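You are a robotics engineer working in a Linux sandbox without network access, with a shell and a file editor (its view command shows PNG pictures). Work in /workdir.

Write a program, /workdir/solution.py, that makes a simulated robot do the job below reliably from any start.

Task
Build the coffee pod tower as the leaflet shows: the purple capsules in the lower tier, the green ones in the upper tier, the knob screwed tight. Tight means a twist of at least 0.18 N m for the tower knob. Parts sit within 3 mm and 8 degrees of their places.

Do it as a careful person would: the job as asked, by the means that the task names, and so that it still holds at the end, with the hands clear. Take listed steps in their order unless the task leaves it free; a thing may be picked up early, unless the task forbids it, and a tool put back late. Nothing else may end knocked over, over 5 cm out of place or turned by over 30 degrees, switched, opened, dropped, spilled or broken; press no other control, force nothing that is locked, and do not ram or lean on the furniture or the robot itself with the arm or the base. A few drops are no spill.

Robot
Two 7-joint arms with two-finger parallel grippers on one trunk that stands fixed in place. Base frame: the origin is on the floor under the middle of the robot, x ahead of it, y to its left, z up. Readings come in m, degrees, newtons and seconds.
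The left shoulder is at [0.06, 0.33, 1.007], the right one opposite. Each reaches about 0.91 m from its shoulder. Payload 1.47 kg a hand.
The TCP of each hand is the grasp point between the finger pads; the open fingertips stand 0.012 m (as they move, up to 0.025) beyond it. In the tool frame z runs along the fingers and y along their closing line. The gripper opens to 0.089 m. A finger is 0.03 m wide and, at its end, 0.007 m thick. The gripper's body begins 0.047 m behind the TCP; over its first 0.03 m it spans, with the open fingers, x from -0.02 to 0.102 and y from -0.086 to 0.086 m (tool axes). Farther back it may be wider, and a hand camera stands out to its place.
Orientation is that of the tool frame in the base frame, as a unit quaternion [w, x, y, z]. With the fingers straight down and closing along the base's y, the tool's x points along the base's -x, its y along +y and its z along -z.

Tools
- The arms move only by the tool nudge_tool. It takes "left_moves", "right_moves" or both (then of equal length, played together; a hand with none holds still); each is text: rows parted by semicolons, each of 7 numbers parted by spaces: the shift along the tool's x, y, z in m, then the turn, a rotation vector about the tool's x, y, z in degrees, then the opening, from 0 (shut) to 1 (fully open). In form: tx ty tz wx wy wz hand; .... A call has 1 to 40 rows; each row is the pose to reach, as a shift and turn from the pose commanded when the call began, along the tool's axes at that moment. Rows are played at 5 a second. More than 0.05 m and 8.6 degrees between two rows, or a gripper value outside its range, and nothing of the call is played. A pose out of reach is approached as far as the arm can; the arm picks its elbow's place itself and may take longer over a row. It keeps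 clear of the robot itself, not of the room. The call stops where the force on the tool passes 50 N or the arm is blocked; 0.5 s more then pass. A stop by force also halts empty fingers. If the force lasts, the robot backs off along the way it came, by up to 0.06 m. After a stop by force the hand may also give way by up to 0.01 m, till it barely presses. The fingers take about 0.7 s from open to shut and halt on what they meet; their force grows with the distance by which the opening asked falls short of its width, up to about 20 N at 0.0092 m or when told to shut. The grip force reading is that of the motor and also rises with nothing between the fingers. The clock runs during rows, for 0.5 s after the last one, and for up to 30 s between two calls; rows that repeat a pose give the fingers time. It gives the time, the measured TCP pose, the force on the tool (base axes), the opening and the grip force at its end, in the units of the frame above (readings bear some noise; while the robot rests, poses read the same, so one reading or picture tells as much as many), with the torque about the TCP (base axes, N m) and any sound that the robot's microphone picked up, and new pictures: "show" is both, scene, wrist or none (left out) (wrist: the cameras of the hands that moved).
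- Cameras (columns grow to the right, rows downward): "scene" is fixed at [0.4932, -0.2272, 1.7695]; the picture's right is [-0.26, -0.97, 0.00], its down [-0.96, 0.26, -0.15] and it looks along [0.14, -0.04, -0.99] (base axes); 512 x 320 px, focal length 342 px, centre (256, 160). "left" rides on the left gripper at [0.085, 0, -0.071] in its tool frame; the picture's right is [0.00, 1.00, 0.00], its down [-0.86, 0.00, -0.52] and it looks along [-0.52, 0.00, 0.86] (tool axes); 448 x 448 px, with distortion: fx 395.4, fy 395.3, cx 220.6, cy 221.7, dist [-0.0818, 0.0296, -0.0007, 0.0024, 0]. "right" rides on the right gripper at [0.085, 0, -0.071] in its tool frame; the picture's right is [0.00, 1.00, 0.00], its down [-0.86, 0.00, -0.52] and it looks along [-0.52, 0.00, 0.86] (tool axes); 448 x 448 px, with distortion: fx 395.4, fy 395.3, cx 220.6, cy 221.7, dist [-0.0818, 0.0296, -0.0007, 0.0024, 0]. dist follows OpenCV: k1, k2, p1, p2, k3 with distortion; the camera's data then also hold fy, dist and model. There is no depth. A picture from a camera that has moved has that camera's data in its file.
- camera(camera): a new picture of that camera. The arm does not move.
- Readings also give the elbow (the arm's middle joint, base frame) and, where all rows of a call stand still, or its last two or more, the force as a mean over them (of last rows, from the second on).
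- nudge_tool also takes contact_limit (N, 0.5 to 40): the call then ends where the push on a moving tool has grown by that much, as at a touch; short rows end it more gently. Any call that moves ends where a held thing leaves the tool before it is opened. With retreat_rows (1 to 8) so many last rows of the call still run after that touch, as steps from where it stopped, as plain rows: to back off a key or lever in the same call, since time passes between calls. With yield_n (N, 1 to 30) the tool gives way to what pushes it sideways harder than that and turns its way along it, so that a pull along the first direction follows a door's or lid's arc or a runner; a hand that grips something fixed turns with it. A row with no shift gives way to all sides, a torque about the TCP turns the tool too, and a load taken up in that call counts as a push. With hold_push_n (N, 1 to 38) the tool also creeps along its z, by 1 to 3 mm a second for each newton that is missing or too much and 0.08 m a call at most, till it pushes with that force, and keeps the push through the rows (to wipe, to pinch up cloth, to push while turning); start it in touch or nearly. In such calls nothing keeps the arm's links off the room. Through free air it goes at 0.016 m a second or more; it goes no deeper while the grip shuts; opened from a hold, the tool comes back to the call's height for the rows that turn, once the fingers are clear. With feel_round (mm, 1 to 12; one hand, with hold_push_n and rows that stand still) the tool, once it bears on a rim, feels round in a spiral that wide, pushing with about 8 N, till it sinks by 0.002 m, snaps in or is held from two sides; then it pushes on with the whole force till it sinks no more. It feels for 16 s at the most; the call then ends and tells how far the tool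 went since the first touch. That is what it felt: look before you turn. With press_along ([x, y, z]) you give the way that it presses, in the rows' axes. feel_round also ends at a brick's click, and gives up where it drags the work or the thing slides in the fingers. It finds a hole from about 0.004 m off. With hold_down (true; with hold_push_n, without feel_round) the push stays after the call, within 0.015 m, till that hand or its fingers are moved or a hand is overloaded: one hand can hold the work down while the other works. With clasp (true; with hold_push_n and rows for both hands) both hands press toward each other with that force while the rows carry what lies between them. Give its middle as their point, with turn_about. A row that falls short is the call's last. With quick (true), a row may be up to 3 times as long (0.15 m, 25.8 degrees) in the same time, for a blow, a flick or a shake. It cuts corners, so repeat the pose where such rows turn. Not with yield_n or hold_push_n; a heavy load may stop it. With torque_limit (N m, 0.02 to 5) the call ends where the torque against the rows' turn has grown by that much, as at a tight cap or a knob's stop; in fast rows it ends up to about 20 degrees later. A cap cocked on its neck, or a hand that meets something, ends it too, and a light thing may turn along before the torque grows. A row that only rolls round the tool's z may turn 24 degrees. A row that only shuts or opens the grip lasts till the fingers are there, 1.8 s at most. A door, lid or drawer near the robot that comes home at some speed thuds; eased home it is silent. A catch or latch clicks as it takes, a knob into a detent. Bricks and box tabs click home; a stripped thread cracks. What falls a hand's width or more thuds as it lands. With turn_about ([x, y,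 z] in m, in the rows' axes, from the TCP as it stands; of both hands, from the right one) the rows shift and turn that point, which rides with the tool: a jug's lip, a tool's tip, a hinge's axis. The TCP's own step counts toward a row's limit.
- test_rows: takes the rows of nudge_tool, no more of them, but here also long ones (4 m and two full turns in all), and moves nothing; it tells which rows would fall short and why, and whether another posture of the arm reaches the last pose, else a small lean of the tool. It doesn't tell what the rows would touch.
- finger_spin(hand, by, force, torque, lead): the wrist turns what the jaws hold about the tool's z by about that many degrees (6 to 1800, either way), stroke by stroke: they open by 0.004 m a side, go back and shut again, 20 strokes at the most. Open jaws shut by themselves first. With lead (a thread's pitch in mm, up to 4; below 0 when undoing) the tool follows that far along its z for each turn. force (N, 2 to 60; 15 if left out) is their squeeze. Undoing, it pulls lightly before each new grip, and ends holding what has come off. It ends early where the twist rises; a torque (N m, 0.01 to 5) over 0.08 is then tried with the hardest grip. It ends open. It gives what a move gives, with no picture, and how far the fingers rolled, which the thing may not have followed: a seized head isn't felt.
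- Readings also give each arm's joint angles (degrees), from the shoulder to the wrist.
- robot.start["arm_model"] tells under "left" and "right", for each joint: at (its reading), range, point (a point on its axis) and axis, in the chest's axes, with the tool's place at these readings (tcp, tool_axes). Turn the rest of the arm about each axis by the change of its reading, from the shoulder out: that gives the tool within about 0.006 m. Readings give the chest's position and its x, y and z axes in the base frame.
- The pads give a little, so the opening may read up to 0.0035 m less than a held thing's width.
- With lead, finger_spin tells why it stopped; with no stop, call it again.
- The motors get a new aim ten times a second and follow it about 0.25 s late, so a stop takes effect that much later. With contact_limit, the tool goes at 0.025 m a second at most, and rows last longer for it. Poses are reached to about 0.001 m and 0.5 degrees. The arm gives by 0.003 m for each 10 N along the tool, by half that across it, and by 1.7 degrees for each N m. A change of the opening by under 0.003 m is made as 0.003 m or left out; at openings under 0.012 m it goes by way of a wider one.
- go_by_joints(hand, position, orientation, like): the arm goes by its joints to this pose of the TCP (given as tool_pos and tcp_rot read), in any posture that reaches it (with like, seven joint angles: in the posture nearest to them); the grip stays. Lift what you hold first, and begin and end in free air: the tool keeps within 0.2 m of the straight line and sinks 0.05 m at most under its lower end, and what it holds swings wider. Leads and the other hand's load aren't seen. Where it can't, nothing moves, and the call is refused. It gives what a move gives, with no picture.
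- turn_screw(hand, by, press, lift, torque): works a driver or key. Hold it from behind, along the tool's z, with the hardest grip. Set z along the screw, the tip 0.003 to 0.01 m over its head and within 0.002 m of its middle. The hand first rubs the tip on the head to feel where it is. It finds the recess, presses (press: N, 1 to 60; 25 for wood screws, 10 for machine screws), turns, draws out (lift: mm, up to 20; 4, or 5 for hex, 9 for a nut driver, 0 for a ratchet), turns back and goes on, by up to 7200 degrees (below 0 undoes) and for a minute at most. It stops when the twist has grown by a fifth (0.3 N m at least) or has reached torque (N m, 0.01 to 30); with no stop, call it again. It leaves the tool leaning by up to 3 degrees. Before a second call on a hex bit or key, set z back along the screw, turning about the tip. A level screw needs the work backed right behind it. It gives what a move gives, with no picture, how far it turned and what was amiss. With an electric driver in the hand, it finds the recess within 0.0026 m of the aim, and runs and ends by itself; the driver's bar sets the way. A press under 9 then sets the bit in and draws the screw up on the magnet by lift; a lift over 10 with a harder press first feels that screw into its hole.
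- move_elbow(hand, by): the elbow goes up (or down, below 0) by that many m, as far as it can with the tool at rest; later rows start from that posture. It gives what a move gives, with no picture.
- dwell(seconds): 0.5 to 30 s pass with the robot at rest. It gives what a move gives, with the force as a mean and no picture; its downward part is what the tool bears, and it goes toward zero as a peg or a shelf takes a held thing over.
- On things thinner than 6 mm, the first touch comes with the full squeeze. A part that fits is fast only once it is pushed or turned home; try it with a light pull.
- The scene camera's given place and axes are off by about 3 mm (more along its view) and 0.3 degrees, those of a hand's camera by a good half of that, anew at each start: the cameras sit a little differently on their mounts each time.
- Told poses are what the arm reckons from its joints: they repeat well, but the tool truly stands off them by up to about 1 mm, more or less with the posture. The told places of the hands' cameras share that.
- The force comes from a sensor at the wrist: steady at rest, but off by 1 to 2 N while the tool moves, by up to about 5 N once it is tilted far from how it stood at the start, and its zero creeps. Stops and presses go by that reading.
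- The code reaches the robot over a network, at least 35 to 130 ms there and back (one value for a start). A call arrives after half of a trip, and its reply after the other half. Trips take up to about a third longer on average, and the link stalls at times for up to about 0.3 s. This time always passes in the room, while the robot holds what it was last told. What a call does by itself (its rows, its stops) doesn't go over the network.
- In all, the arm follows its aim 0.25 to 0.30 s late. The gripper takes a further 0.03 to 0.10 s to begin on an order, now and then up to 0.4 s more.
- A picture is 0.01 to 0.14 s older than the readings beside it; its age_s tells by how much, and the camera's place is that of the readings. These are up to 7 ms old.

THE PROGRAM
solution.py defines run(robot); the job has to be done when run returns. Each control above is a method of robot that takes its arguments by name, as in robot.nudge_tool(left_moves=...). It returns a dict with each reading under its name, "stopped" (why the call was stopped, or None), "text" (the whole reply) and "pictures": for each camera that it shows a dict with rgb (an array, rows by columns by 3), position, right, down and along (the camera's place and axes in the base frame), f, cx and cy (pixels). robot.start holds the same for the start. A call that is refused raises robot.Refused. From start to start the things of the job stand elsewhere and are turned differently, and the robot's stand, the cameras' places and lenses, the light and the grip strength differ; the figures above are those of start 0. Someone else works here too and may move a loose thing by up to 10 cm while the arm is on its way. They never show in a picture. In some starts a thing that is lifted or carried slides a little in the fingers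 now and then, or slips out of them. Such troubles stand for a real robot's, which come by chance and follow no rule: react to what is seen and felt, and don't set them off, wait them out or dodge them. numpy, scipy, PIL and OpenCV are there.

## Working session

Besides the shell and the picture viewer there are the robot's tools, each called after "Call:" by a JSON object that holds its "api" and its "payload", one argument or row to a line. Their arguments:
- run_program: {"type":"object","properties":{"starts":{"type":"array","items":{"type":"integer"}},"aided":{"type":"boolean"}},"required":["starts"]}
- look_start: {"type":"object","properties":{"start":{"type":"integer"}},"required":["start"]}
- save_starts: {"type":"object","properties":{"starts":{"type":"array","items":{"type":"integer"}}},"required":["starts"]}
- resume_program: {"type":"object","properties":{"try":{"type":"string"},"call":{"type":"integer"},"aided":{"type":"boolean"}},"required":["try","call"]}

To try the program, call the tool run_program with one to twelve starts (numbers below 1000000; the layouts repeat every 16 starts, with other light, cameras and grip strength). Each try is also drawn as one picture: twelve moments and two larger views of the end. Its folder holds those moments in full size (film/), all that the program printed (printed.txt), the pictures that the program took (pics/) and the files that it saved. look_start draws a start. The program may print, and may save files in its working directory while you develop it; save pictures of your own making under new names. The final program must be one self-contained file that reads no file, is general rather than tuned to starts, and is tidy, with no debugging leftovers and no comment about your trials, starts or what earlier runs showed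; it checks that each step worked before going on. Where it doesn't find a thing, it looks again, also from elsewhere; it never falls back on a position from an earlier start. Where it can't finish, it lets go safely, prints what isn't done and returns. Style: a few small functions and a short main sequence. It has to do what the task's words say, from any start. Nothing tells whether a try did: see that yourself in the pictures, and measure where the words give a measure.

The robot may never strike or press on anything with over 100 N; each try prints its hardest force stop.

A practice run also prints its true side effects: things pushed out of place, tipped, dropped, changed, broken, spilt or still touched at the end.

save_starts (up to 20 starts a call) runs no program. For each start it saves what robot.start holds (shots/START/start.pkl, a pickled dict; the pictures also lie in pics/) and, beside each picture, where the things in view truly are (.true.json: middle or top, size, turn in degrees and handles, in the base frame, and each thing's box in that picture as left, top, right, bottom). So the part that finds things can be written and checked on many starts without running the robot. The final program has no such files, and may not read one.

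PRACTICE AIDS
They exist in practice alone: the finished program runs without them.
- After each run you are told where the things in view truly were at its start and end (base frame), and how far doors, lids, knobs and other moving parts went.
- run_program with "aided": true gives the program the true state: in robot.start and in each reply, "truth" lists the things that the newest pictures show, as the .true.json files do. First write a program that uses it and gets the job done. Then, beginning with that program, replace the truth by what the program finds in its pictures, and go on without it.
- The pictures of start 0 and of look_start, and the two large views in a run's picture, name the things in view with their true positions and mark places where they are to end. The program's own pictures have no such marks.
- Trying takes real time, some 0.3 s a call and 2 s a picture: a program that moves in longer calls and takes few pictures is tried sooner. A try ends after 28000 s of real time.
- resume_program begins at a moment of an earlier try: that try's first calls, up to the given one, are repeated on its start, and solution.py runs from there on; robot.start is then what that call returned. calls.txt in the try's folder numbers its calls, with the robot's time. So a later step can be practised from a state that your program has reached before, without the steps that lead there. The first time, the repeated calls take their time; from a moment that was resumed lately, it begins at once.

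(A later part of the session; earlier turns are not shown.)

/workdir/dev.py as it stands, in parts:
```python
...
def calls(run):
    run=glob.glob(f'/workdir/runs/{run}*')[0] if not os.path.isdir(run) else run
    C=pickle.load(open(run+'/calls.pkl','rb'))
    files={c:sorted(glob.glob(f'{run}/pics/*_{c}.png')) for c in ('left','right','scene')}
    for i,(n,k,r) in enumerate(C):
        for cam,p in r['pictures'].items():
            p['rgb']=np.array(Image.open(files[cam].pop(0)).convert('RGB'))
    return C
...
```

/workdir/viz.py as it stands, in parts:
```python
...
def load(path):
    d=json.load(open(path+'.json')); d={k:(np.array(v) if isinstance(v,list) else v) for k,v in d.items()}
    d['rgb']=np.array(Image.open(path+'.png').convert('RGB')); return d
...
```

```bash
cd /workdir; cat > mv.py <<'E'
# which things moved while not held, by call
import sys,pickle,numpy as np
for run in sys.argv[1:]:
    C=pickle.load(open(f'/workdir/runs/{run}/calls.pkl','rb')); prev=None; print('==',run)
    for i,(n,k,r) in enumerate(C):
        if 'truth' not in r or not r['truth']: continue
        T=[t for t in r['truth'] if any(w in t['name'] for w in('pod t','capsule','spacer','knob')) and 'leaf' not in t['name']]
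        if prev is not None and n!='camera' and 'right_tool_pos' in r and len(T)==len(prev):
            for a,b in zip(prev,T):
                d=np.array(b['centre'])-a['centre']
                held=min(np.linalg.norm((np.array(r[s+'_tool_pos'])-b['centre'])[:2]) for s in('left','right'))<0.03 and r['right_gripper_force']+r['left_gripper_force']>2
                if a['name']==b['name'] and (np.linalg.norm(d)>0.004 or abs(a['tilt']-b['tilt'])>8) and not held:
                    print(i,a['name'],a['centre'],'->',b['centre'],'tilt',b['tilt'],'hand',r['right_tool_pos'],r['right_width'],(r['stopped'] or '')[:60])
        prev=T
E
python3 mv.py 018_start{0,1,3,4,6,8}; grep -B8 FAILED runs/018_start4/log.txt | cut -c1-150; grep -B8 FAILED runs/018_start8/log.txt | cut -c1-150
```

```text
== 018_start0
287 purple coffee capsule [0.686, -0.24, 0.779] -> [0.693, -0.238, 0.78] tilt 0 hand [0.7189, -0.2826, 0.9013] 0.0297 
287 purple coffee capsule [0.758, -0.251, 0.779] -> [0.763, -0.255, 0.78] tilt 0 hand [0.7189, -0.2826, 0.9013] 0.0297 
287 green coffee capsule [0.757, -0.25, 0.841] -> [0.762, -0.254, 0.842] tilt 0 hand [0.7189, -0.2826, 0.9013] 0.0297 
287 green coffee capsule [0.685, -0.241, 0.841] -> [0.691, -0.239, 0.842] tilt 0 hand [0.7189, -0.2826, 0.9013] 0.0297 
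287 green coffee capsule [0.676, -0.314, 0.841] -> [0.676, -0.31, 0.841] tilt 0 hand [0.7189, -0.2826, 0.9013] 0.0297 
292 purple coffee capsule [0.677, -0.31, 0.779] -> [0.669, -0.292, 0.779] tilt 0 hand [0.7173, -0.2783, 0.9011] 0.0297 
292 purple coffee capsule [0.693, -0.238, 0.779] -> [0.704, -0.227, 0.78] tilt 0 hand [0.7173, -0.2783, 0.9011] 0.0297 
292 purple coffee capsule [0.763, -0.255, 0.78] -> [0.767, -0.262, 0.779] tilt 0 hand [0.7173, -0.2783, 0.9011] 0.0297 
292 purple coffee capsule [0.747, -0.328, 0.779] -> [0.732, -0.328, 0.779] tilt 0 hand [0.7173, -0.2783, 0.9011] 0.0297 
292 green coffee capsule [0.763, -0.254, 0.842] -> [0.767, -0.261, 0.841] tilt 0 hand [0.7173, -0.2783, 0.9011] 0.0297 
292 green coffee capsule [0.747, -0.326, 0.841] -> [0.732, -0.326, 0.841] tilt 0 hand [0.7173, -0.2783, 0.9011] 0.0297 
292 green coffee capsule [0.692, -0.238, 0.841] -> [0.703, -0.227, 0.842] tilt 0 hand [0.7173, -0.2783, 0.9011] 0.0297 
292 green coffee capsule [0.676, -0.31, 0.841] -> [0.669, -0.291, 0.841] tilt 0 hand [0.7173, -0.2783, 0.9011] 0.0297 
297 purple coffee capsule [0.704, -0.226, 0.78] -> [0.71, -0.229, 0.783] tilt 2 hand [0.719, -0.2801, 0.9029] 0.0299 
297 purple coffee capsule [0.767, -0.262, 0.78] -> [0.77, -0.269, 0.783] tilt 2 hand [0.719, -0.2801, 0.9029] 0.0299 
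297 purple coffee capsule [0.732, -0.328, 0.78] -> [0.73, -0.332, 0.781] tilt 2 hand [0.719, -0.2801, 0.9029] 0.0299 
297 green coffee capsule [0.766, -0.261, 0.842] -> [0.768, -0.27, 0.845] tilt 2 hand [0.719, -0.2801, 0.9029] 0.0299 
297 green coffee capsule [0.731, -0.326, 0.842] -> [0.729, -0.332, 0.843] tilt 2 hand [0.719, -0.2801, 0.9029] 0.0299 
297 green coffee capsule [0.702, -0.227, 0.842] -> [0.707, -0.231, 0.845] tilt 2 hand [0.719, -0.2801, 0.9029] 0.0299 
298 pod tower base [0.719, -0.281, 0.801] -> [0.721, -0.279, 0.798] tilt 0 hand [0.7193, -0.2791, 0.9026] 0.0437 
298 purple coffee capsule [0.71, -0.229, 0.783] -> [0.711, -0.228, 0.779] tilt 0 hand [0.7193, -0.2791, 0.9026] 0.0437 
298 purple coffee capsule [0.77, -0.269, 0.783] -> [0.771, -0.268, 0.779] tilt 0 hand [0.7193, -0.2791, 0.9026] 0.0437 
298 pod tier [0.718, -0.281, 0.833] -> [0.721, -0.279, 0.831] tilt 0 hand [0.7193, -0.2791, 0.9026] 0.0437 
298 green coffee capsule [0.768, -0.27, 0.845] -> [0.772, -0.266, 0.841] tilt 0 hand [0.7193, -0.2791, 0.9026] 0.0437 
298 green coffee capsule [0.729, -0.332, 0.843] -> [0.733, -0.329, 0.841] tilt 0 hand [0.7193, -0.2791, 0.9026] 0.0437 
298 green coffee capsule [0.707, -0.231, 0.845] -> [0.71, -0.228, 0.841] tilt 0 hand [0.7193, -0.2791, 0.9026] 0.0437 
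298 green coffee capsule [0.668, -0.293, 0.842] -> [0.671, -0.289, 0.841] tilt 0 hand [0.7193, -0.2791, 0.9026] 0.0437 
298 tower knob [0.717, -0.283, 0.872] -> [0.721, -0.279, 0.87] tilt 0 hand [0.7193, -0.2791, 0.9026] 0.0437 
302 purple coffee capsule [0.709, -0.228, 0.78] -> [0.712, -0.231, 0.78] tilt 0 hand [0.7191, -0.2822, 0.9023] 0.0297 
302 purple coffee capsule [0.77, -0.268, 0.781] -> [0.77, -0.275, 0.78] tilt 0 hand [0.7191, -0.2822, 0.9023] 0.0297 
302 purple coffee capsule [0.73, -0.331, 0.78] -> [0.726, -0.335, 0.78] tilt 0 hand [0.7191, -0.2822, 0.9023] 0.0297 
302 green coffee capsule [0.77, -0.267, 0.843] -> [0.771, -0.273, 0.842] tilt 0 hand [0.7191, -0.2822, 0.9023] 0.0297 
302 green coffee capsule [0.731, -0.329, 0.842] -> [0.727, -0.333, 0.842] tilt 0 hand [0.7191, -0.2822, 0.9023] 0.0297 
302 green coffee capsule [0.708, -0.228, 0.842] -> [0.712, -0.231, 0.842] tilt 0 hand [0.7191, -0.2822, 0.9023] 0.0297 
307 purple coffee capsule [0.669, -0.291, 0.779] -> [0.666, -0.288, 0.78] tilt 0 hand [0.7167, -0.2842, 0.9019] 0.0297 
307 purple coffee capsule [0.77, -0.275, 0.78] -> [0.768, -0.281, 0.779] tilt 0 hand [0.7167, -0.2842, 0.9019] 0.0297 
307 purple coffee capsule [0.726, -0.335, 0.78] -> [0.719, -0.337, 0.78] tilt 0 hand [0.7167, -0.2842, 0.9019] 0.0297 
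307 green coffee capsule [0.771, -0.273, 0.842] -> [0.769, -0.279, 0.841] tilt 0 hand [0.7167, -0.2842, 0.9019] 0.0297 
307 green coffee capsule [0.727, -0.333, 0.842] -> [0.721, -0.334, 0.842] tilt 0 hand [0.7167, -0.2842, 0.9019] 0.0297 
307 green coffee capsule [0.668, -0.29, 0.841] -> [0.666, -0.286, 0.842] tilt 0 hand [0.7167, -0.2842, 0.9019] 0.0297 
== 018_start1
145 purple coffee capsule [0.682, -0.281, 0.779] -> [0.678, -0.283, 0.779] tilt 0 hand [0.6466, -0.2317, 0.8549] 0.0216 stopped in row 5 (right hand): it sank and bears again, or i
263 purple coffee capsule [0.614, -0.198, 0.779] -> [0.616, -0.194, 0.78] tilt 0 hand [0.6447, -0.2396, 0.9015] 0.0297 
263 purple coffee capsule [0.604, -0.271, 0.779] -> [0.6, -0.266, 0.78] tilt 0 hand [0.6447, -0.2396, 0.9015] 0.0297 
263 purple coffee capsule [0.677, -0.283, 0.779] -> [0.672, -0.283, 0.78] tilt 0 hand [0.6447, -0.2396, 0.9015] 0.0297 
263 green coffee capsule [0.604, -0.271, 0.841] -> [0.601, -0.266, 0.842] tilt 0 hand [0.6447, -0.2396, 0.9015] 0.0297 
263 green coffee capsule [0.676, -0.282, 0.841] -> [0.672, -0.282, 0.842] tilt 0 hand [0.6447, -0.2396, 0.9015] 0.0297 
263 green coffee capsule [0.614, -0.198, 0.841] -> [0.616, -0.194, 0.842] tilt 0 hand [0.6447, -0.2396, 0.9015] 0.0297 
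268 purple coffee capsule [0.616, -0.194, 0.779] -> [0.626, -0.19, 0.78] tilt 1 hand [0.6475, -0.2379, 0.9016] 0.03 
268 purple coffee capsule [0.689, -0.21, 0.779] -> [0.696, -0.215, 0.781] tilt 1 hand [0.6475, -0.2379, 0.9016] 0.03 
268 purple coffee capsule [0.6, -0.266, 0.779] -> [0.601, -0.26, 0.779] tilt 1 hand [0.6475, -0.2379, 0.9016] 0.03 
268 green coffee capsule [0.601, -0.266, 0.841] -> [0.6, -0.26, 0.841] tilt 1 hand [0.6475, -0.2379, 0.9016] 0.03 
268 green coffee capsule [0.671, -0.282, 0.841] -> [0.668, -0.286, 0.842] tilt 1 hand [0.6475, -0.2379, 0.9016] 0.03 
268 green coffee capsule [0.688, -0.21, 0.841] -> [0.695, -0.216, 0.843] tilt 1 hand [0.6475, -0.2379, 0.9016] 0.03 
268 green coffee capsule [0.616, -0.193, 0.841] -> [0.624, -0.19, 0.842] tilt 1 hand [0.6475, -0.2379, 0.9016] 0.03 
273 purple coffee capsule [0.626, -0.19, 0.78] -> [0.63, -0.19, 0.779] tilt 0 hand [0.6448, -0.2409, 0.9012] 0.0297 
273 purple coffee capsule [0.696, -0.215, 0.781] -> [0.695, -0.226, 0.779] tilt 0 hand [0.6448, -0.2409, 0.9012] 0.0297 
273 purple coffee capsule [0.601, -0.26, 0.779] -> [0.595, -0.255, 0.779] tilt 0 hand [0.6448, -0.2409, 0.9012] 0.0297 
273 purple coffee capsule [0.67, -0.285, 0.78] -> [0.659, -0.291, 0.779] tilt 0 hand [0.6448, -0.2409, 0.9012] 0.0297 
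273 green coffee capsule [0.601, -0.26, 0.841] -> [0.595, -0.255, 0.841] tilt 0 hand [0.6448, -0.2409, 0.9012] 0.0297 
273 green coffee capsule [0.67, -0.285, 0.842] -> [0.659, -0.29, 0.841] tilt 0 hand [0.6448, -0.2409, 0.9012] 0.0297 
273 green coffee capsule [0.695, -0.215, 0.843] -> [0.695, -0.225, 0.841] tilt 0 hand [0.6448, -0.2409, 0.9012] 0.0297 
273 green coffee capsule [0.625, -0.19, 0.842] -> [0.63, -0.189, 0.841] tilt 0 hand [0.6448, -0.2409, 0.9012] 0.0297 
278 purple coffee capsule [0.63, -0.19, 0.78] -> [0.632, -0.186, 0.78] tilt 0 hand [0.6453, -0.239, 0.9011] 0.0297 
278 purple coffee capsule [0.595, -0.255, 0.78] -> [0.594, -0.25, 0.78] tilt 0 hand [0.6453, -0.239, 0.9011] 0.0297 
278 green coffee capsule [0.595, -0.255, 0.842] -> [0.595, -0.25, 0.842] tilt 0 hand [0.6453, -0.239, 0.9011] 0.0297 
278 green coffee capsule [0.63, -0.189, 0.842] -> [0.633, -0.186, 0.842] tilt 0 hand [0.6453, -0.239, 0.9011] 0.0297 
283 purple coffee capsule [0.632, -0.186, 0.779] -> [0.642, -0.19, 0.779] tilt 0 hand [0.6444, -0.2416, 0.9016] 0.03 
283 purple coffee capsule [0.696, -0.226, 0.779] -> [0.696, -0.242, 0.779] tilt 0 hand [0.6444, -0.2416, 0.9016] 0.03 
283 purple coffee capsule [0.594, -0.25, 0.779] -> [0.592, -0.244, 0.78] tilt 0 hand [0.6444, -0.2416, 0.9016] 0.03 
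283 purple coffee capsule [0.656, -0.289, 0.779] -> [0.644, -0.295, 0.78] tilt 0 hand [0.6444, -0.2416, 0.9016] 0.03 
283 green coffee capsule [0.594, -0.25, 0.841] -> [0.592, -0.243, 0.842] tilt 0 hand [0.6444, -0.2416, 0.9016] 0.03 
283 green coffee capsule [0.657, -0.288, 0.841] -> [0.645, -0.294, 0.842] tilt 0 hand [0.6444, -0.2416, 0.9016] 0.03 
283 green coffee capsule [0.696, -0.225, 0.841] -> [0.697, -0.241, 0.841] tilt 0 hand [0.6444, -0.2416, 0.9016] 0.03 
283 green coffee capsule [0.632, -0.186, 0.841] -> [0.643, -0.189, 0.841] tilt 0 hand [0.6444, -0.2416, 0.9016] 0.03 
288 purple coffee capsule [0.643, -0.19, 0.78] -> [0.651, -0.185, 0.78] tilt 0 hand [0.6455, -0.239, 0.901] 0.0297 
288 purple coffee capsule [0.592, -0.244, 0.781] -> [0.595, -0.233, 0.78] tilt 0 hand [0.6455, -0.239, 0.901] 0.0297 
288 purple coffee capsule [0.645, -0.295, 0.78] -> [0.641, -0.29, 0.779] tilt 0 hand [0.6455, -0.239, 0.901] 0.0297 
288 green coffee capsule [0.594, -0.243, 0.843] -> [0.595, -0.232, 0.842] tilt 0 hand [0.6455, -0.239, 0.901] 0.0297 
288 green coffee capsule [0.646, -0.294, 0.842] -> [0.642, -0.289, 0.841] tilt 0 hand [0.6455, -0.239, 0.901] 0.0297 
288 green coffee capsule [0.645, -0.189, 0.842] -> [0.652, -0.185, 0.842] tilt 0 hand [0.6455, -0.239, 0.901] 0.0297 
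293 purple coffee capsule [0.65, -0.185, 0.78] -> [0.654, -0.186, 0.782] tilt 1 hand [0.6462, -0.2391, 0.9023] 0.0297 
293 green coffee capsule [0.698, -0.242, 0.842] -> [0.699, -0.247, 0.844] tilt 1 hand [0.6462, -0.2391, 0.9023] 0.0297 
293 green coffee capsule [0.651, -0.184, 0.842] -> [0.654, -0.187, 0.844] tilt 1 hand [0.6462, -0.2391, 0.9023] 0.0297 
294 tower knob [0.645, -0.241, 0.87] -> [0.648, -0.238, 0.869] tilt 0 hand [0.6467, -0.2391, 0.9021] 0.0435 
298 purple coffee capsule [0.654, -0.186, 0.78] -> [0.662, -0.187, 0.78] tilt 0 hand [0.645, -0.2385, 0.9013] 0.03 
298 purple coffee capsule [0.699, -0.245, 0.78] -> [0.694, -0.255, 0.779] tilt 0 hand [0.645, -0.2385, 0.9013] 0.03 
298 purple coffee capsule [0.596, -0.231, 0.779] -> [0.596, -0.22, 0.78] tilt 0 hand [0.645, -0.2385, 0.9013] 0.03 
298 purple coffee capsule [0.64, -0.29, 0.78] -> [0.628, -0.287, 0.78] tilt 0 hand [0.645, -0.2385, 0.9013] 0.03 
298 green coffee capsule [0.596, -0.231, 0.841] -> [0.597, -0.22, 0.842] tilt 0 hand [0.645, -0.2385, 0.9013] 0.03 
298 green coffee capsule [0.64, -0.289, 0.842] -> [0.629, -0.286, 0.842] tilt 0 hand [0.645, -0.2385, 0.9013] 0.03 
298 green coffee capsule [0.699, -0.245, 0.842] -> [0.695, -0.254, 0.841] tilt 0 hand [0.645, -0.2385, 0.9013] 0.03 
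298 green coffee capsule [0.654, -0.185, 0.842] -> [0.663, -0.187, 0.842] tilt 0 hand [0.645, -0.2385, 0.9013] 0.03 
303 purple coffee capsule [0.662, -0.187, 0.779] -> [0.673, -0.194, 0.78] tilt 0 hand [0.6453, -0.2375, 0.9008] 0.0297 stopped in row 10 (right hand): the torque grew by the amoun
303 purple coffee capsule [0.694, -0.254, 0.779] -> [0.694, -0.265, 0.78] tilt 0 hand [0.6453, -0.2375, 0.9008] 0.0297 stopped in row 10 (right hand): the torque grew by the amoun
303 purple coffee capsule [0.596, -0.22, 0.779] -> [0.602, -0.215, 0.779] tilt 0 hand [0.6453, -0.2375, 0.9008] 0.0297 stopped in row 10 (right hand): the torque grew by the amoun
303 purple coffee capsule [0.628, -0.286, 0.779] -> [0.623, -0.286, 0.779] tilt 0 hand [0.6453, -0.2375, 0.9008] 0.0297 stopped in row 10 (right hand): the torque grew by the amoun
303 green coffee capsule [0.596, -0.219, 0.841] -> [0.603, -0.215, 0.841] tilt 0 hand [0.6453, -0.2375, 0.9008] 0.0297 stopped in row 10 (right hand): the torque grew by the amoun
303 green coffee capsule [0.628, -0.286, 0.841] -> [0.622, -0.285, 0.841] tilt 0 hand [0.6453, -0.2375, 0.9008] 0.0297 stopped in row 10 (right hand): the torque grew by the amoun
303 green coffee capsule [0.695, -0.254, 0.841] -> [0.693, -0.266, 0.841] tilt 0 hand [0.6453, -0.2375, 0.9008] 0.0297 stopped in row 10 (right hand): the torque grew by the amoun
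303 green coffee capsule [0.663, -0.187, 0.841] -> [0.674, -0.194, 0.841] tilt 0 hand [0.6453, -0.2375, 0.9008] 0.0297 stopped in row 10 (right hand): the torque grew by the amoun
== 018_start3
210 tower knob [0.504, -0.065, 0.755] -> [0.509, -0.07, 0.755] tilt 90 hand [0.4948, -0.0766, 0.7703] 0.0433 
211 tower knob [0.509, -0.07, 0.755] -> [0.505, -0.067, 0.755] tilt 90 hand [0.4939, -0.0763, 0.9402] 0.0433 
254 purple coffee capsule [0.668, -0.232, 0.779] -> [0.66, -0.22, 0.78] tilt 1 hand [0.7021, -0.1905, 0.9013] 0.0296 
254 purple coffee capsule [0.666, -0.158, 0.779] -> [0.671, -0.147, 0.78] tilt 1 hand [0.7021, -0.1905, 0.9013] 0.0296 
254 purple coffee capsule [0.74, -0.155, 0.779] -> [0.744, -0.157, 0.78] tilt 1 hand [0.7021, -0.1905, 0.9013] 0.0296 
254 purple coffee capsule [0.742, -0.23, 0.779] -> [0.734, -0.23, 0.779] tilt 1 hand [0.7021, -0.1905, 0.9013] 0.0296 
254 green coffee capsule [0.668, -0.231, 0.841] -> [0.66, -0.22, 0.842] tilt 1 hand [0.7021, -0.1905, 0.9013] 0.0296 
254 green coffee capsule [0.742, -0.23, 0.841] -> [0.733, -0.231, 0.841] tilt 1 hand [0.7021, -0.1905, 0.9013] 0.0296 
254 green coffee capsule [0.74, -0.156, 0.841] -> [0.745, -0.158, 0.842] tilt 1 hand [0.7021, -0.1905, 0.9013] 0.0296 
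254 green coffee capsule [0.666, -0.158, 0.841] -> [0.671, -0.147, 0.842] tilt 1 hand [0.7021, -0.1905, 0.9013] 0.0296 
259 purple coffee capsule [0.66, -0.22, 0.779] -> [0.661, -0.216, 0.78] tilt 4 hand [0.7043, -0.1914, 0.9034] 0.0296 
259 purple coffee capsule [0.67, -0.146, 0.78] -> [0.683, -0.145, 0.784] tilt 4 hand [0.7043, -0.1914, 0.9034] 0.0296 
259 purple coffee capsule [0.744, -0.157, 0.78] -> [0.753, -0.167, 0.786] tilt 4 hand [0.7043, -0.1914, 0.9034] 0.0296 
259 purple coffee capsule [0.733, -0.23, 0.78] -> [0.731, -0.238, 0.782] tilt 4 hand [0.7043, -0.1914, 0.9034] 0.0296 
259 green coffee capsule [0.732, -0.23, 0.842] -> [0.728, -0.24, 0.844] tilt 4 hand [0.7043, -0.1914, 0.9034] 0.0296 
259 green coffee capsule [0.744, -0.158, 0.842] -> [0.751, -0.17, 0.848] tilt 4 hand [0.7043, -0.1914, 0.9034] 0.0296 
259 green coffee capsule [0.67, -0.146, 0.842] -> [0.68, -0.147, 0.846] tilt 4 hand [0.7043, -0.1914, 0.9034] 0.0296 
260 pod tower base [0.706, -0.192, 0.802] -> [0.709, -0.19, 0.798] tilt 0 hand [0.7044, -0.1909, 0.903] 0.0445 
260 purple coffee capsule [0.683, -0.145, 0.784] -> [0.684, -0.143, 0.779] tilt 0 hand [0.7044, -0.1909, 0.903] 0.0445 
260 purple coffee capsule [0.753, -0.167, 0.786] -> [0.755, -0.165, 0.779] tilt 0 hand [0.7044, -0.1909, 0.903] 0.0445 
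260 purple coffee capsule [0.731, -0.238, 0.782] -> [0.733, -0.236, 0.779] tilt 0 hand [0.7044, -0.1909, 0.903] 0.0445 
260 pod tier [0.704, -0.193, 0.834] -> [0.709, -0.19, 0.831] tilt 0 hand [0.7044, -0.1909, 0.903] 0.0445 
260 green coffee capsule [0.657, -0.217, 0.842] -> [0.663, -0.213, 0.841] tilt 0 hand [0.7044, -0.1909, 0.903] 0.0445 
< truncated lines 127-241 >
...779] tilt 0 hand [0.6942, -0.1849, 0.902] 0.0301 
367 purple coffee capsule [0.651, -0.162, 0.779] -> [0.65, -0.158, 0.78] tilt 0 hand [0.6942, -0.1849, 0.902] 0.0301 
367 purple coffee capsule [0.672, -0.233, 0.78] -> [0.666, -0.23, 0.78] tilt 0 hand [0.6942, -0.1849, 0.902] 0.0301 
367 green coffee capsule [0.672, -0.233, 0.842] -> [0.666, -0.23, 0.842] tilt 0 hand [0.6942, -0.1849, 0.902] 0.0301 
367 green coffee capsule [0.742, -0.212, 0.842] -> [0.737, -0.214, 0.841] tilt 0 hand [0.6942, -0.1849, 0.902] 0.0301 
367 green coffee capsule [0.651, -0.162, 0.841] -> [0.651, -0.158, 0.842] tilt 0 hand [0.6942, -0.1849, 0.902] 0.0301 
368 purple coffee capsule [0.65, -0.158, 0.78] -> [0.652, -0.152, 0.779] tilt 0 hand [0.6941, -0.1822, 0.9017] 0.0301 
368 purple coffee capsule [0.666, -0.23, 0.78] -> [0.663, -0.225, 0.779] tilt 0 hand [0.6941, -0.1822, 0.9017] 0.0301 
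368 green coffee capsule [0.666, -0.23, 0.842] -> [0.663, -0.225, 0.841] tilt 0 hand [0.6941, -0.1822, 0.9017] 0.0301 
368 green coffee capsule [0.651, -0.158, 0.842] -> [0.652, -0.152, 0.841] tilt 0 hand [0.6941, -0.1822, 0.9017] 0.0301 
== 018_start6
129 spacer sleeve [0.557, -0.101, 0.76] -> [0.557, -0.101, 0.756] tilt 0 hand [0.3995, -0.2586, 1.0806] 0.0639 
284 purple coffee capsule [0.686, -0.149, 0.779] -> [0.689, -0.143, 0.78] tilt 0 hand [0.721, -0.1844, 0.9012] 0.0301 
284 purple coffee capsule [0.683, -0.224, 0.779] -> [0.68, -0.217, 0.78] tilt 0 hand [0.721, -0.1844, 0.9012] 0.0301 
284 green coffee capsule [0.683, -0.222, 0.841] -> [0.681, -0.216, 0.842] tilt 0 hand [0.721, -0.1844, 0.9012] 0.0301 
284 green coffee capsule [0.687, -0.149, 0.841] -> [0.69, -0.143, 0.842] tilt 0 hand [0.721, -0.1844, 0.9012] 0.0301 
309 purple coffee capsule [0.686, -0.147, 0.779] -> [0.692, -0.146, 0.779] tilt 0 hand [0.721, -0.1879, 0.9009] 0.0301 
309 purple coffee capsule [0.681, -0.221, 0.779] -> [0.676, -0.219, 0.779] tilt 0 hand [0.721, -0.1879, 0.9009] 0.0301 
309 purple coffee capsule [0.759, -0.151, 0.779] -> [0.764, -0.161, 0.779] tilt 0 hand [0.721, -0.1879, 0.9009] 0.0301 
309 purple coffee capsule [0.754, -0.224, 0.779] -> [0.748, -0.233, 0.779] tilt 0 hand [0.721, -0.1879, 0.9009] 0.0301 
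309 green coffee capsule [0.755, -0.225, 0.841] -> [0.748, -0.234, 0.841] tilt 0 hand [0.721, -0.1879, 0.9009] 0.0301 
309 green coffee capsule [0.759, -0.152, 0.841] -> [0.765, -0.162, 0.841] tilt 0 hand [0.721, -0.1879, 0.9009] 0.0301 
309 green coffee capsule [0.681, -0.219, 0.841] -> [0.677, -0.216, 0.841] tilt 0 hand [0.721, -0.1879, 0.9009] 0.0301 
309 green coffee capsule [0.687, -0.146, 0.841] -> [0.695, -0.145, 0.841] tilt 0 hand [0.721, -0.1879, 0.9009] 0.0301 
314 purple coffee capsule [0.693, -0.146, 0.78] -> [0.705, -0.131, 0.78] tilt 1 hand [0.7196, -0.1838, 0.9009] 0.0301 
314 purple coffee capsule [0.676, -0.219, 0.78] -> [0.67, -0.197, 0.78] tilt 1 hand [0.7196, -0.1838, 0.9009] 0.0301 
314 purple coffee capsule [0.764, -0.161, 0.779] -> [0.77, -0.165, 0.78] tilt 1 hand [0.7196, -0.1838, 0.9009] 0.0301 
314 purple coffee capsule [0.748, -0.233, 0.779] -> [0.735, -0.23, 0.779] tilt 1 hand [0.7196, -0.1838, 0.9009] 0.0301 
314 green coffee capsule [0.749, -0.234, 0.841] -> [0.736, -0.231, 0.841] tilt 1 hand [0.7196, -0.1838, 0.9009] 0.0301 
314 green coffee capsule [0.765, -0.162, 0.841] -> [0.771, -0.167, 0.842] tilt 1 hand [0.7196, -0.1838, 0.9009] 0.0301 
314 green coffee capsule [0.677, -0.216, 0.842] -> [0.671, -0.195, 0.842] tilt 1 hand [0.7196, -0.1838, 0.9009] 0.0301 
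314 green coffee capsule [0.695, -0.145, 0.842] -> [0.708, -0.131, 0.842] tilt 1 hand [0.7196, -0.1838, 0.9009] 0.0301 
319 purple coffee capsule [0.704, -0.131, 0.78] -> [0.701, -0.137, 0.782] tilt 2 hand [0.7209, -0.1835, 0.9033] 0.0291 
319 purple coffee capsule [0.669, -0.197, 0.779] -> [0.671, -0.205, 0.78] tilt 2 hand [0.7209, -0.1835, 0.9033] 0.0291 
319 purple coffee capsule [0.734, -0.23, 0.78] -> [0.738, -0.234, 0.78] tilt 2 hand [0.7209, -0.1835, 0.9033] 0.0291 
319 green coffee capsule [0.734, -0.231, 0.842] -> [0.738, -0.236, 0.842] tilt 2 hand [0.7209, -0.1835, 0.9033] 0.0291 
319 green coffee capsule [0.769, -0.166, 0.842] -> [0.768, -0.17, 0.844] tilt 2 hand [0.7209, -0.1835, 0.9033] 0.0291 
319 green coffee capsule [0.67, -0.194, 0.841] -> [0.671, -0.204, 0.842] tilt 2 hand [0.7209, -0.1835, 0.9033] 0.0291 
319 green coffee capsule [0.706, -0.131, 0.842] -> [0.703, -0.138, 0.844] tilt 2 hand [0.7209, -0.1835, 0.9033] 0.0291 
320 green coffee capsule [0.768, -0.17, 0.844] -> [0.77, -0.166, 0.841] tilt 0 hand [0.7213, -0.1827, 0.903] 0.0443 
324 purple coffee capsule [0.769, -0.166, 0.779] -> [0.771, -0.17, 0.779] tilt 0 hand [0.7203, -0.1852, 0.9021] 0.0301 stopped in row 8 (right hand): the torque grew by the amount
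324 green coffee capsule [0.77, -0.166, 0.841] -> [0.771, -0.17, 0.841] tilt 0 hand [0.7203, -0.1852, 0.9021] 0.0301 stopped in row 8 (right hand): the torque grew by the amount
324 green coffee capsule [0.704, -0.135, 0.841] -> [0.708, -0.136, 0.841] tilt 0 hand [0.7203, -0.1852, 0.9021] 0.0301 stopped in row 8 (right hand): the torque grew by the amount
== 018_start8
87 purple coffee capsule [0.323, -0.263, 0.762] -> [0.366, -0.303, 0.762] tilt 0 hand [0.3281, -0.2626, 0.8323] 0.0635 
308 purple coffee capsule [0.636, -0.152, 0.779] -> [0.652, -0.165, 0.78] tilt 1 hand [0.6152, -0.1991, 0.9019] 0.0296 
308 purple coffee capsule [0.662, -0.221, 0.78] -> [0.651, -0.238, 0.781] tilt 1 hand [0.6152, -0.1991, 0.9019] 0.0296 
308 purple coffee capsule [0.592, -0.247, 0.78] -> [0.577, -0.237, 0.781] tilt 1 hand [0.6152, -0.1991, 0.9019] 0.0296 
308 purple coffee capsule [0.567, -0.177, 0.78] -> [0.578, -0.163, 0.78] tilt 1 hand [0.6152, -0.1991, 0.9019] 0.0296 
308 green coffee capsule [0.636, -0.153, 0.841] -> [0.651, -0.164, 0.842] tilt 1 hand [0.6152, -0.1991, 0.9019] 0.0296 
308 green coffee capsule [0.568, -0.177, 0.842] -> [0.579, -0.163, 0.842] tilt 1 hand [0.6152, -0.1991, 0.9019] 0.0296 
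308 green coffee capsule [0.661, -0.221, 0.842] -> [0.65, -0.237, 0.843] tilt 1 hand [0.6152, -0.1991, 0.9019] 0.0296 
308 green coffee capsule [0.593, -0.246, 0.842] -> [0.578, -0.236, 0.843] tilt 1 hand [0.6152, -0.1991, 0.9019] 0.0296 
309 green coffee capsule [0.65, -0.237, 0.843] -> [0.65, -0.241, 0.841] tilt 0 hand [0.6153, -0.1982, 0.9018] 0.0444 
313 purple coffee capsule [0.652, -0.165, 0.779] -> [0.659, -0.167, 0.78] tilt 0 hand [0.615, -0.197, 0.9008] 0.0296 
313 purple coffee capsule [0.652, -0.238, 0.78] -> [0.644, -0.238, 0.779] tilt 0 hand [0.615, -0.197, 0.9008] 0.0296 
313 purple coffee capsule [0.578, -0.237, 0.781] -> [0.572, -0.223, 0.78] tilt 0 hand [0.615, -0.197, 0.9008] 0.0296 
313 purple coffee capsule [0.579, -0.164, 0.78] -> [0.588, -0.151, 0.78] tilt 0 hand [0.615, -0.197, 0.9008] 0.0296 
313 green coffee capsule [0.652, -0.166, 0.841] -> [0.659, -0.168, 0.842] tilt 0 hand [0.615, -0.197, 0.9008] 0.0296 
313 green coffee capsule [0.579, -0.164, 0.842] -> [0.588, -0.152, 0.842] tilt 0 hand [0.615, -0.197, 0.9008] 0.0296 
313 green coffee capsule [0.652, -0.24, 0.842] -> [0.643, -0.241, 0.841] tilt 0 hand [0.615, -0.197, 0.9008] 0.0296 
313 green coffee capsule [0.578, -0.237, 0.843] -> [0.572, -0.223, 0.842] tilt 0 hand [0.615, -0.197, 0.9008] 0.0296 
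318 purple coffee capsule [0.659, -0.167, 0.78] -> [0.662, -0.17, 0.782] tilt 2 hand [0.6164, -0.1963, 0.9035] 0.0299 
318 purple coffee capsule [0.587, -0.151, 0.78] -> [0.592, -0.151, 0.782] tilt 2 hand [0.6164, -0.1963, 0.9035] 0.0299 
318 green coffee capsule [0.658, -0.168, 0.842] -> [0.661, -0.173, 0.844] tilt 2 hand [0.6164, -0.1963, 0.9035] 0.0299 
319 green coffee capsule [0.661, -0.173, 0.844] -> [0.663, -0.169, 0.841] tilt 0 hand [0.6171, -0.1959, 0.9031] 0.0435 
319 green coffee capsule [0.59, -0.153, 0.844] -> [0.593, -0.148, 0.841] tilt 0 hand [0.6171, -0.1959, 0.9031] 0.0435 
319 green coffee capsule [0.641, -0.244, 0.842] -> [0.644, -0.24, 0.841] tilt 0 hand [0.6171, -0.1959, 0.9031] 0.0435 
319 tower knob [0.616, -0.198, 0.874] -> [0.618, -0.195, 0.872] tilt 0 hand [0.6171, -0.1959, 0.9031] 0.0435 
323 purple coffee capsule [0.662, -0.17, 0.781] -> [0.664, -0.182, 0.78] tilt 0 hand [0.6161, -0.1997, 0.9018] 0.0296 
323 purple coffee capsule [0.644, -0.24, 0.78] -> [0.636, -0.249, 0.78] tilt 0 hand [0.6161, -0.1997, 0.9018] 0.0296 
323 purple coffee capsule [0.573, -0.221, 0.779] -> [0.568, -0.221, 0.779] tilt 0 hand [0.6161, -0.1997, 0.9018] 0.0296 
323 purple coffee capsule [0.592, -0.15, 0.78] -> [0.597, -0.153, 0.779] tilt 0 hand [0.6161, -0.1997, 0.9018] 0.0296 
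323 green coffee capsule [0.662, -0.17, 0.843] -> [0.664, -0.182, 0.842] tilt 0 hand [0.6161, -0.1997, 0.9018] 0.0296 
323 green coffee capsule [0.592, -0.149, 0.842] -> [0.598, -0.152, 0.841] tilt 0 hand [0.6161, -0.1997, 0.9018] 0.0296 
323 green coffee capsule [0.643, -0.241, 0.842] -> [0.636, -0.25, 0.842] tilt 0 hand [0.6161, -0.1997, 0.9018] 0.0296 
328 purple coffee capsule [0.664, -0.182, 0.779] -> [0.663, -0.188, 0.78] tilt 3 hand [0.6144, -0.202, 0.9038] 0.0296 
328 purple coffee capsule [0.636, -0.25, 0.779] -> [0.627, -0.252, 0.783] tilt 3 hand [0.6144, -0.202, 0.9038] 0.0296 
328 purple coffee capsule [0.568, -0.221, 0.78] -> [0.564, -0.215, 0.784] tilt 3 hand [0.6144, -0.202, 0.9038] 0.0296 
328 green coffee capsule [0.665, -0.182, 0.841] -> [0.666, -0.186, 0.842] tilt 3 hand [0.6144, -0.202, 0.9038] 0.0296 
328 green coffee capsule [0.598, -0.152, 0.841] -> [0.603, -0.148, 0.842] tilt 3 hand [0.6144, -0.202, 0.9038] 0.0296 
328 green coffee capsule [0.636, -0.25, 0.841] -> [0.629, -0.25, 0.845] tilt 3 hand [0.6144, -0.202, 0.9038] 0.0296 
328 green coffee capsule [0.569, -0.22, 0.842] -> [0.566, -0.212, 0.846] tilt 3 hand [0.6144, -0.202, 0.9038] 0.0296 
329 pod tower base [0.614, -0.201, 0.801] -> [0.612, -0.203, 0.798] tilt 0 hand [0.6138, -0.2025, 0.9029] 0.0435 
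329 pod tier [0.615, -0.2, 0.834] -> [0.612, -0.203, 0.831] tilt 0 hand [0.6138, -0.2025, 0.9029] 0.0435 
329 purple coffee capsule [0.627, -0.252, 0.783] -> [0.626, -0.253, 0.779] tilt 0 hand [0.6138, -0.2025, 0.9029] 0.0435 
329 purple coffee capsule [0.564, -0.215, 0.784] -> [0.562, -0.216, 0.779] tilt 0 hand [0.6138, -0.2025, 0.9029] 0.0435 
329 green coffee capsule [0.666, -0.186, 0.842] -> [0.662, -0.192, 0.841] tilt 0 hand [0.6138, -0.2025, 0.9029] 0.0435 
329 green coffee capsule [0.603, -0.148, 0.842] -> [0.598, -0.153, 0.841] tilt 0 hand [0.6138, -0.2025, 0.9029] 0.0435 
329 green coffee capsule [0.629, -0.25, 0.845] -> [0.624, -0.255, 0.841] tilt 0 hand [0.6138, -0.2025, 0.9029] 0.0435 
329 green coffee capsule [0.566, -0.212, 0.846] -> [0.56, -0.217, 0.841] tilt 0 hand [0.6138, -0.2025, 0.9029] 0.0435 
329 spacer sleeve [0.614, -0.201, 0.803] -> [0.612, -0.203, 0.8] tilt 0 hand [0.6138, -0.2025, 0.9029] 0.0435 
329 tower knob [0.616, -0.199, 0.873] -> [0.612, -0.203, 0.87] tilt 0 hand [0.6138, -0.2025, 0.9029] 0.0435 
333 purple coffee capsule [0.662, -0.19, 0.779] -> [0.666, -0.192, 0.779] tilt 0 hand [0.6146, -0.2002, 0.9] 0.0299 
333 purple coffee capsule [0.627, -0.253, 0.781] -> [0.623, -0.25, 0.779] tilt 0 hand [0.6146, -0.2002, 0.9] 0.0299 
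333 purple coffee capsule [0.563, -0.216, 0.781] -> [0.564, -0.205, 0.78] tilt 0 hand [0.6146, -0.2002, 0.9] 0.0299 
333 purple coffee capsule [0.6, -0.153, 0.78] -> [0.608, -0.147, 0.78] tilt 0 hand [0.6146, -0.2002, 0.9] 0.0299 
333 green coffee capsule [0.601, -0.152, 0.842] -> [0.608, -0.148, 0.842] tilt 0 hand [0.6146, -0.2002, 0.9] 0.0299 
333 green coffee capsule [0.626, -0.254, 0.843] -> [0.621, -0.252, 0.841] tilt 0 hand [0.6146, -0.2002, 0.9] 0.0299 
333 green coffee capsule [0.563, -0.216, 0.843] -> [0.563, -0.206, 0.842] tilt 0 hand [0.6146, -0.2002, 0.9] 0.0299 
343 purple coffee capsule [0.608, -0.148, 0.779] -> [0.613, -0.147, 0.78] tilt 0 hand [0.616, -0.1988, 0.9019] 0.0296 
343 green coffee capsule [0.609, -0.148, 0.841] -> [0.613, -0.147, 0.842] tilt 0 hand [0.616, -0.1988, 0.9019] 0.0296 
348 purple coffee capsule [0.668, -0.195, 0.78] -> [0.665, -0.209, 0.779] tilt 0 hand [0.6142, -0.1998, 0.9027] 0.0299 stopped in row 11 (right hand): the torque grew by the amoun
348 purple coffee capsule [0.621, -0.25, 0.779] -> [0.605, -0.25, 0.779] tilt 0 hand [0.6142, -0.1998, 0.9027] 0.0299 stopped in row 11 (right hand): the torque grew by the amoun
348 purple coffee capsule [0.566, -0.202, 0.779] -> [0.564, -0.189, 0.779] tilt 0 hand [0.6142, -0.1998, 0.9027] 0.0299 stopped in row 11 (right hand): the torque grew by the amoun
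348 purple coffee capsule [0.613, -0.147, 0.78] -> [0.624, -0.148, 0.779] tilt 0 hand [0.6142, -0.1998, 0.9027] 0.0299 stopped in row 11 (right hand): the torque grew by the amoun
348 green coffee capsule [0.668, -0.196, 0.842] -> [0.664, -0.21, 0.841] tilt 0 hand [0.6142, -0.1998, 0.9027] 0.0299 stopped in row 11 (right hand): the torque grew by the amoun
348 green coffee capsule [0.613, -0.147, 0.842] -> [0.625, -0.149, 0.841] tilt 0 hand [0.6142, -0.1998, 0.9027] 0.0299 stopped in row 11 (right hand): the torque grew by the amoun
348 green coffee capsule [0.619, -0.251, 0.841] -> [0.603, -0.25, 0.841] tilt 0 hand [0.6142, -0.1998, 0.9027] 0.0299 stopped in row 11 (right hand): the torque grew by the amoun
348 green coffee capsule [0.564, -0.203, 0.841] -> [0.563, -0.189, 0.841] tilt 0 hand [0.6142, -0.1998, 0.9027] 0.0299 stopped in row 11 (right hand): the torque grew by the amoun
#65 nudge 3 t 123.2 [0.4539, -0.1924, 0.9401] [-62, -34, 72, 129, 35, 67, 48] ey -0.174 F -0.2 w 0.0637 
#66 nudge 3 t 125.2 [0.4535, -0.1932, 0.8731] [-70, -31, 85, 134, 38, 56, 48] ey -0.1751 F 0.0 w 0.0637 
#67 camera right
  pick look purple capsule [ 0.4538 -0.1919  0.74  ] shift [-0.2645  0.4618] 0.90
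#68 nudge 2 t 126.9 [0.4536, -0.192, 0.8343] [-76, -31, 94, 136, 42, 50, 46] ey -0.1678 F -0.1 w 0.0637 
  grasp [  0.4538  -0.1919   0.794  -57.4736   0.    ]
#69 nudge 11 3 t 129.7 [0.4542, -0.1915, 0.7938] [-85, -33, 105, 136, 48, 45, 42] ey -0.1559 F -0.2 w 0.0637 
#70 nudge 1 t 130.6 [0.4542, -0.1914, 0.7938] [-85, -33, 105, 136, 48, 45, 42] ey -0.1569 F -0.2 w 0.0437 
FAILED the fingers missed the purple capsule
#84 move_ right 0.032 t 153.7 [0.3267, -0.2628, 0.9404] [-55, -39, 57, 138, 27, 89, -20] ey -0.1698 F 0.6 w 0.0635 
#85 nudge 3 t 154.9 [0.3259, -0.2624, 0.8742] [-58, -35, 66, 144, 31, 77, -19] ey -0.1761 F 0.6 w 0.0635 
#86 camera right
  pick look purple capsule [ 0.3234 -0.2629  0.74  ] shift [1.3485 0.2634] 0.85
#87 nudge 3 t 156.8 [0.3281, -0.2626, 0.8323] [-63, -30, 75, 147, 31, 68, -20] ey -0.187 F 0.6 w 0.0635 
  grasp [  0.3278  -0.2625   0.7932   5.3226 -20.    ]
#88 nudge 10 3 t 159.4 [0.3286, -0.2623, 0.7935] [-73, -26, 88, 148, 32, 59, -18] ey -0.1949 F 0.7 w 0.0635 
#89 nudge 1 t 160.4 [0.3285, -0.2623, 0.7935] [-73, -26, 88, 148, 32, 59, -18] ey -0.1949 F 0.7 w 0.0435 
FAILED the fingers missed the purple capsule
```

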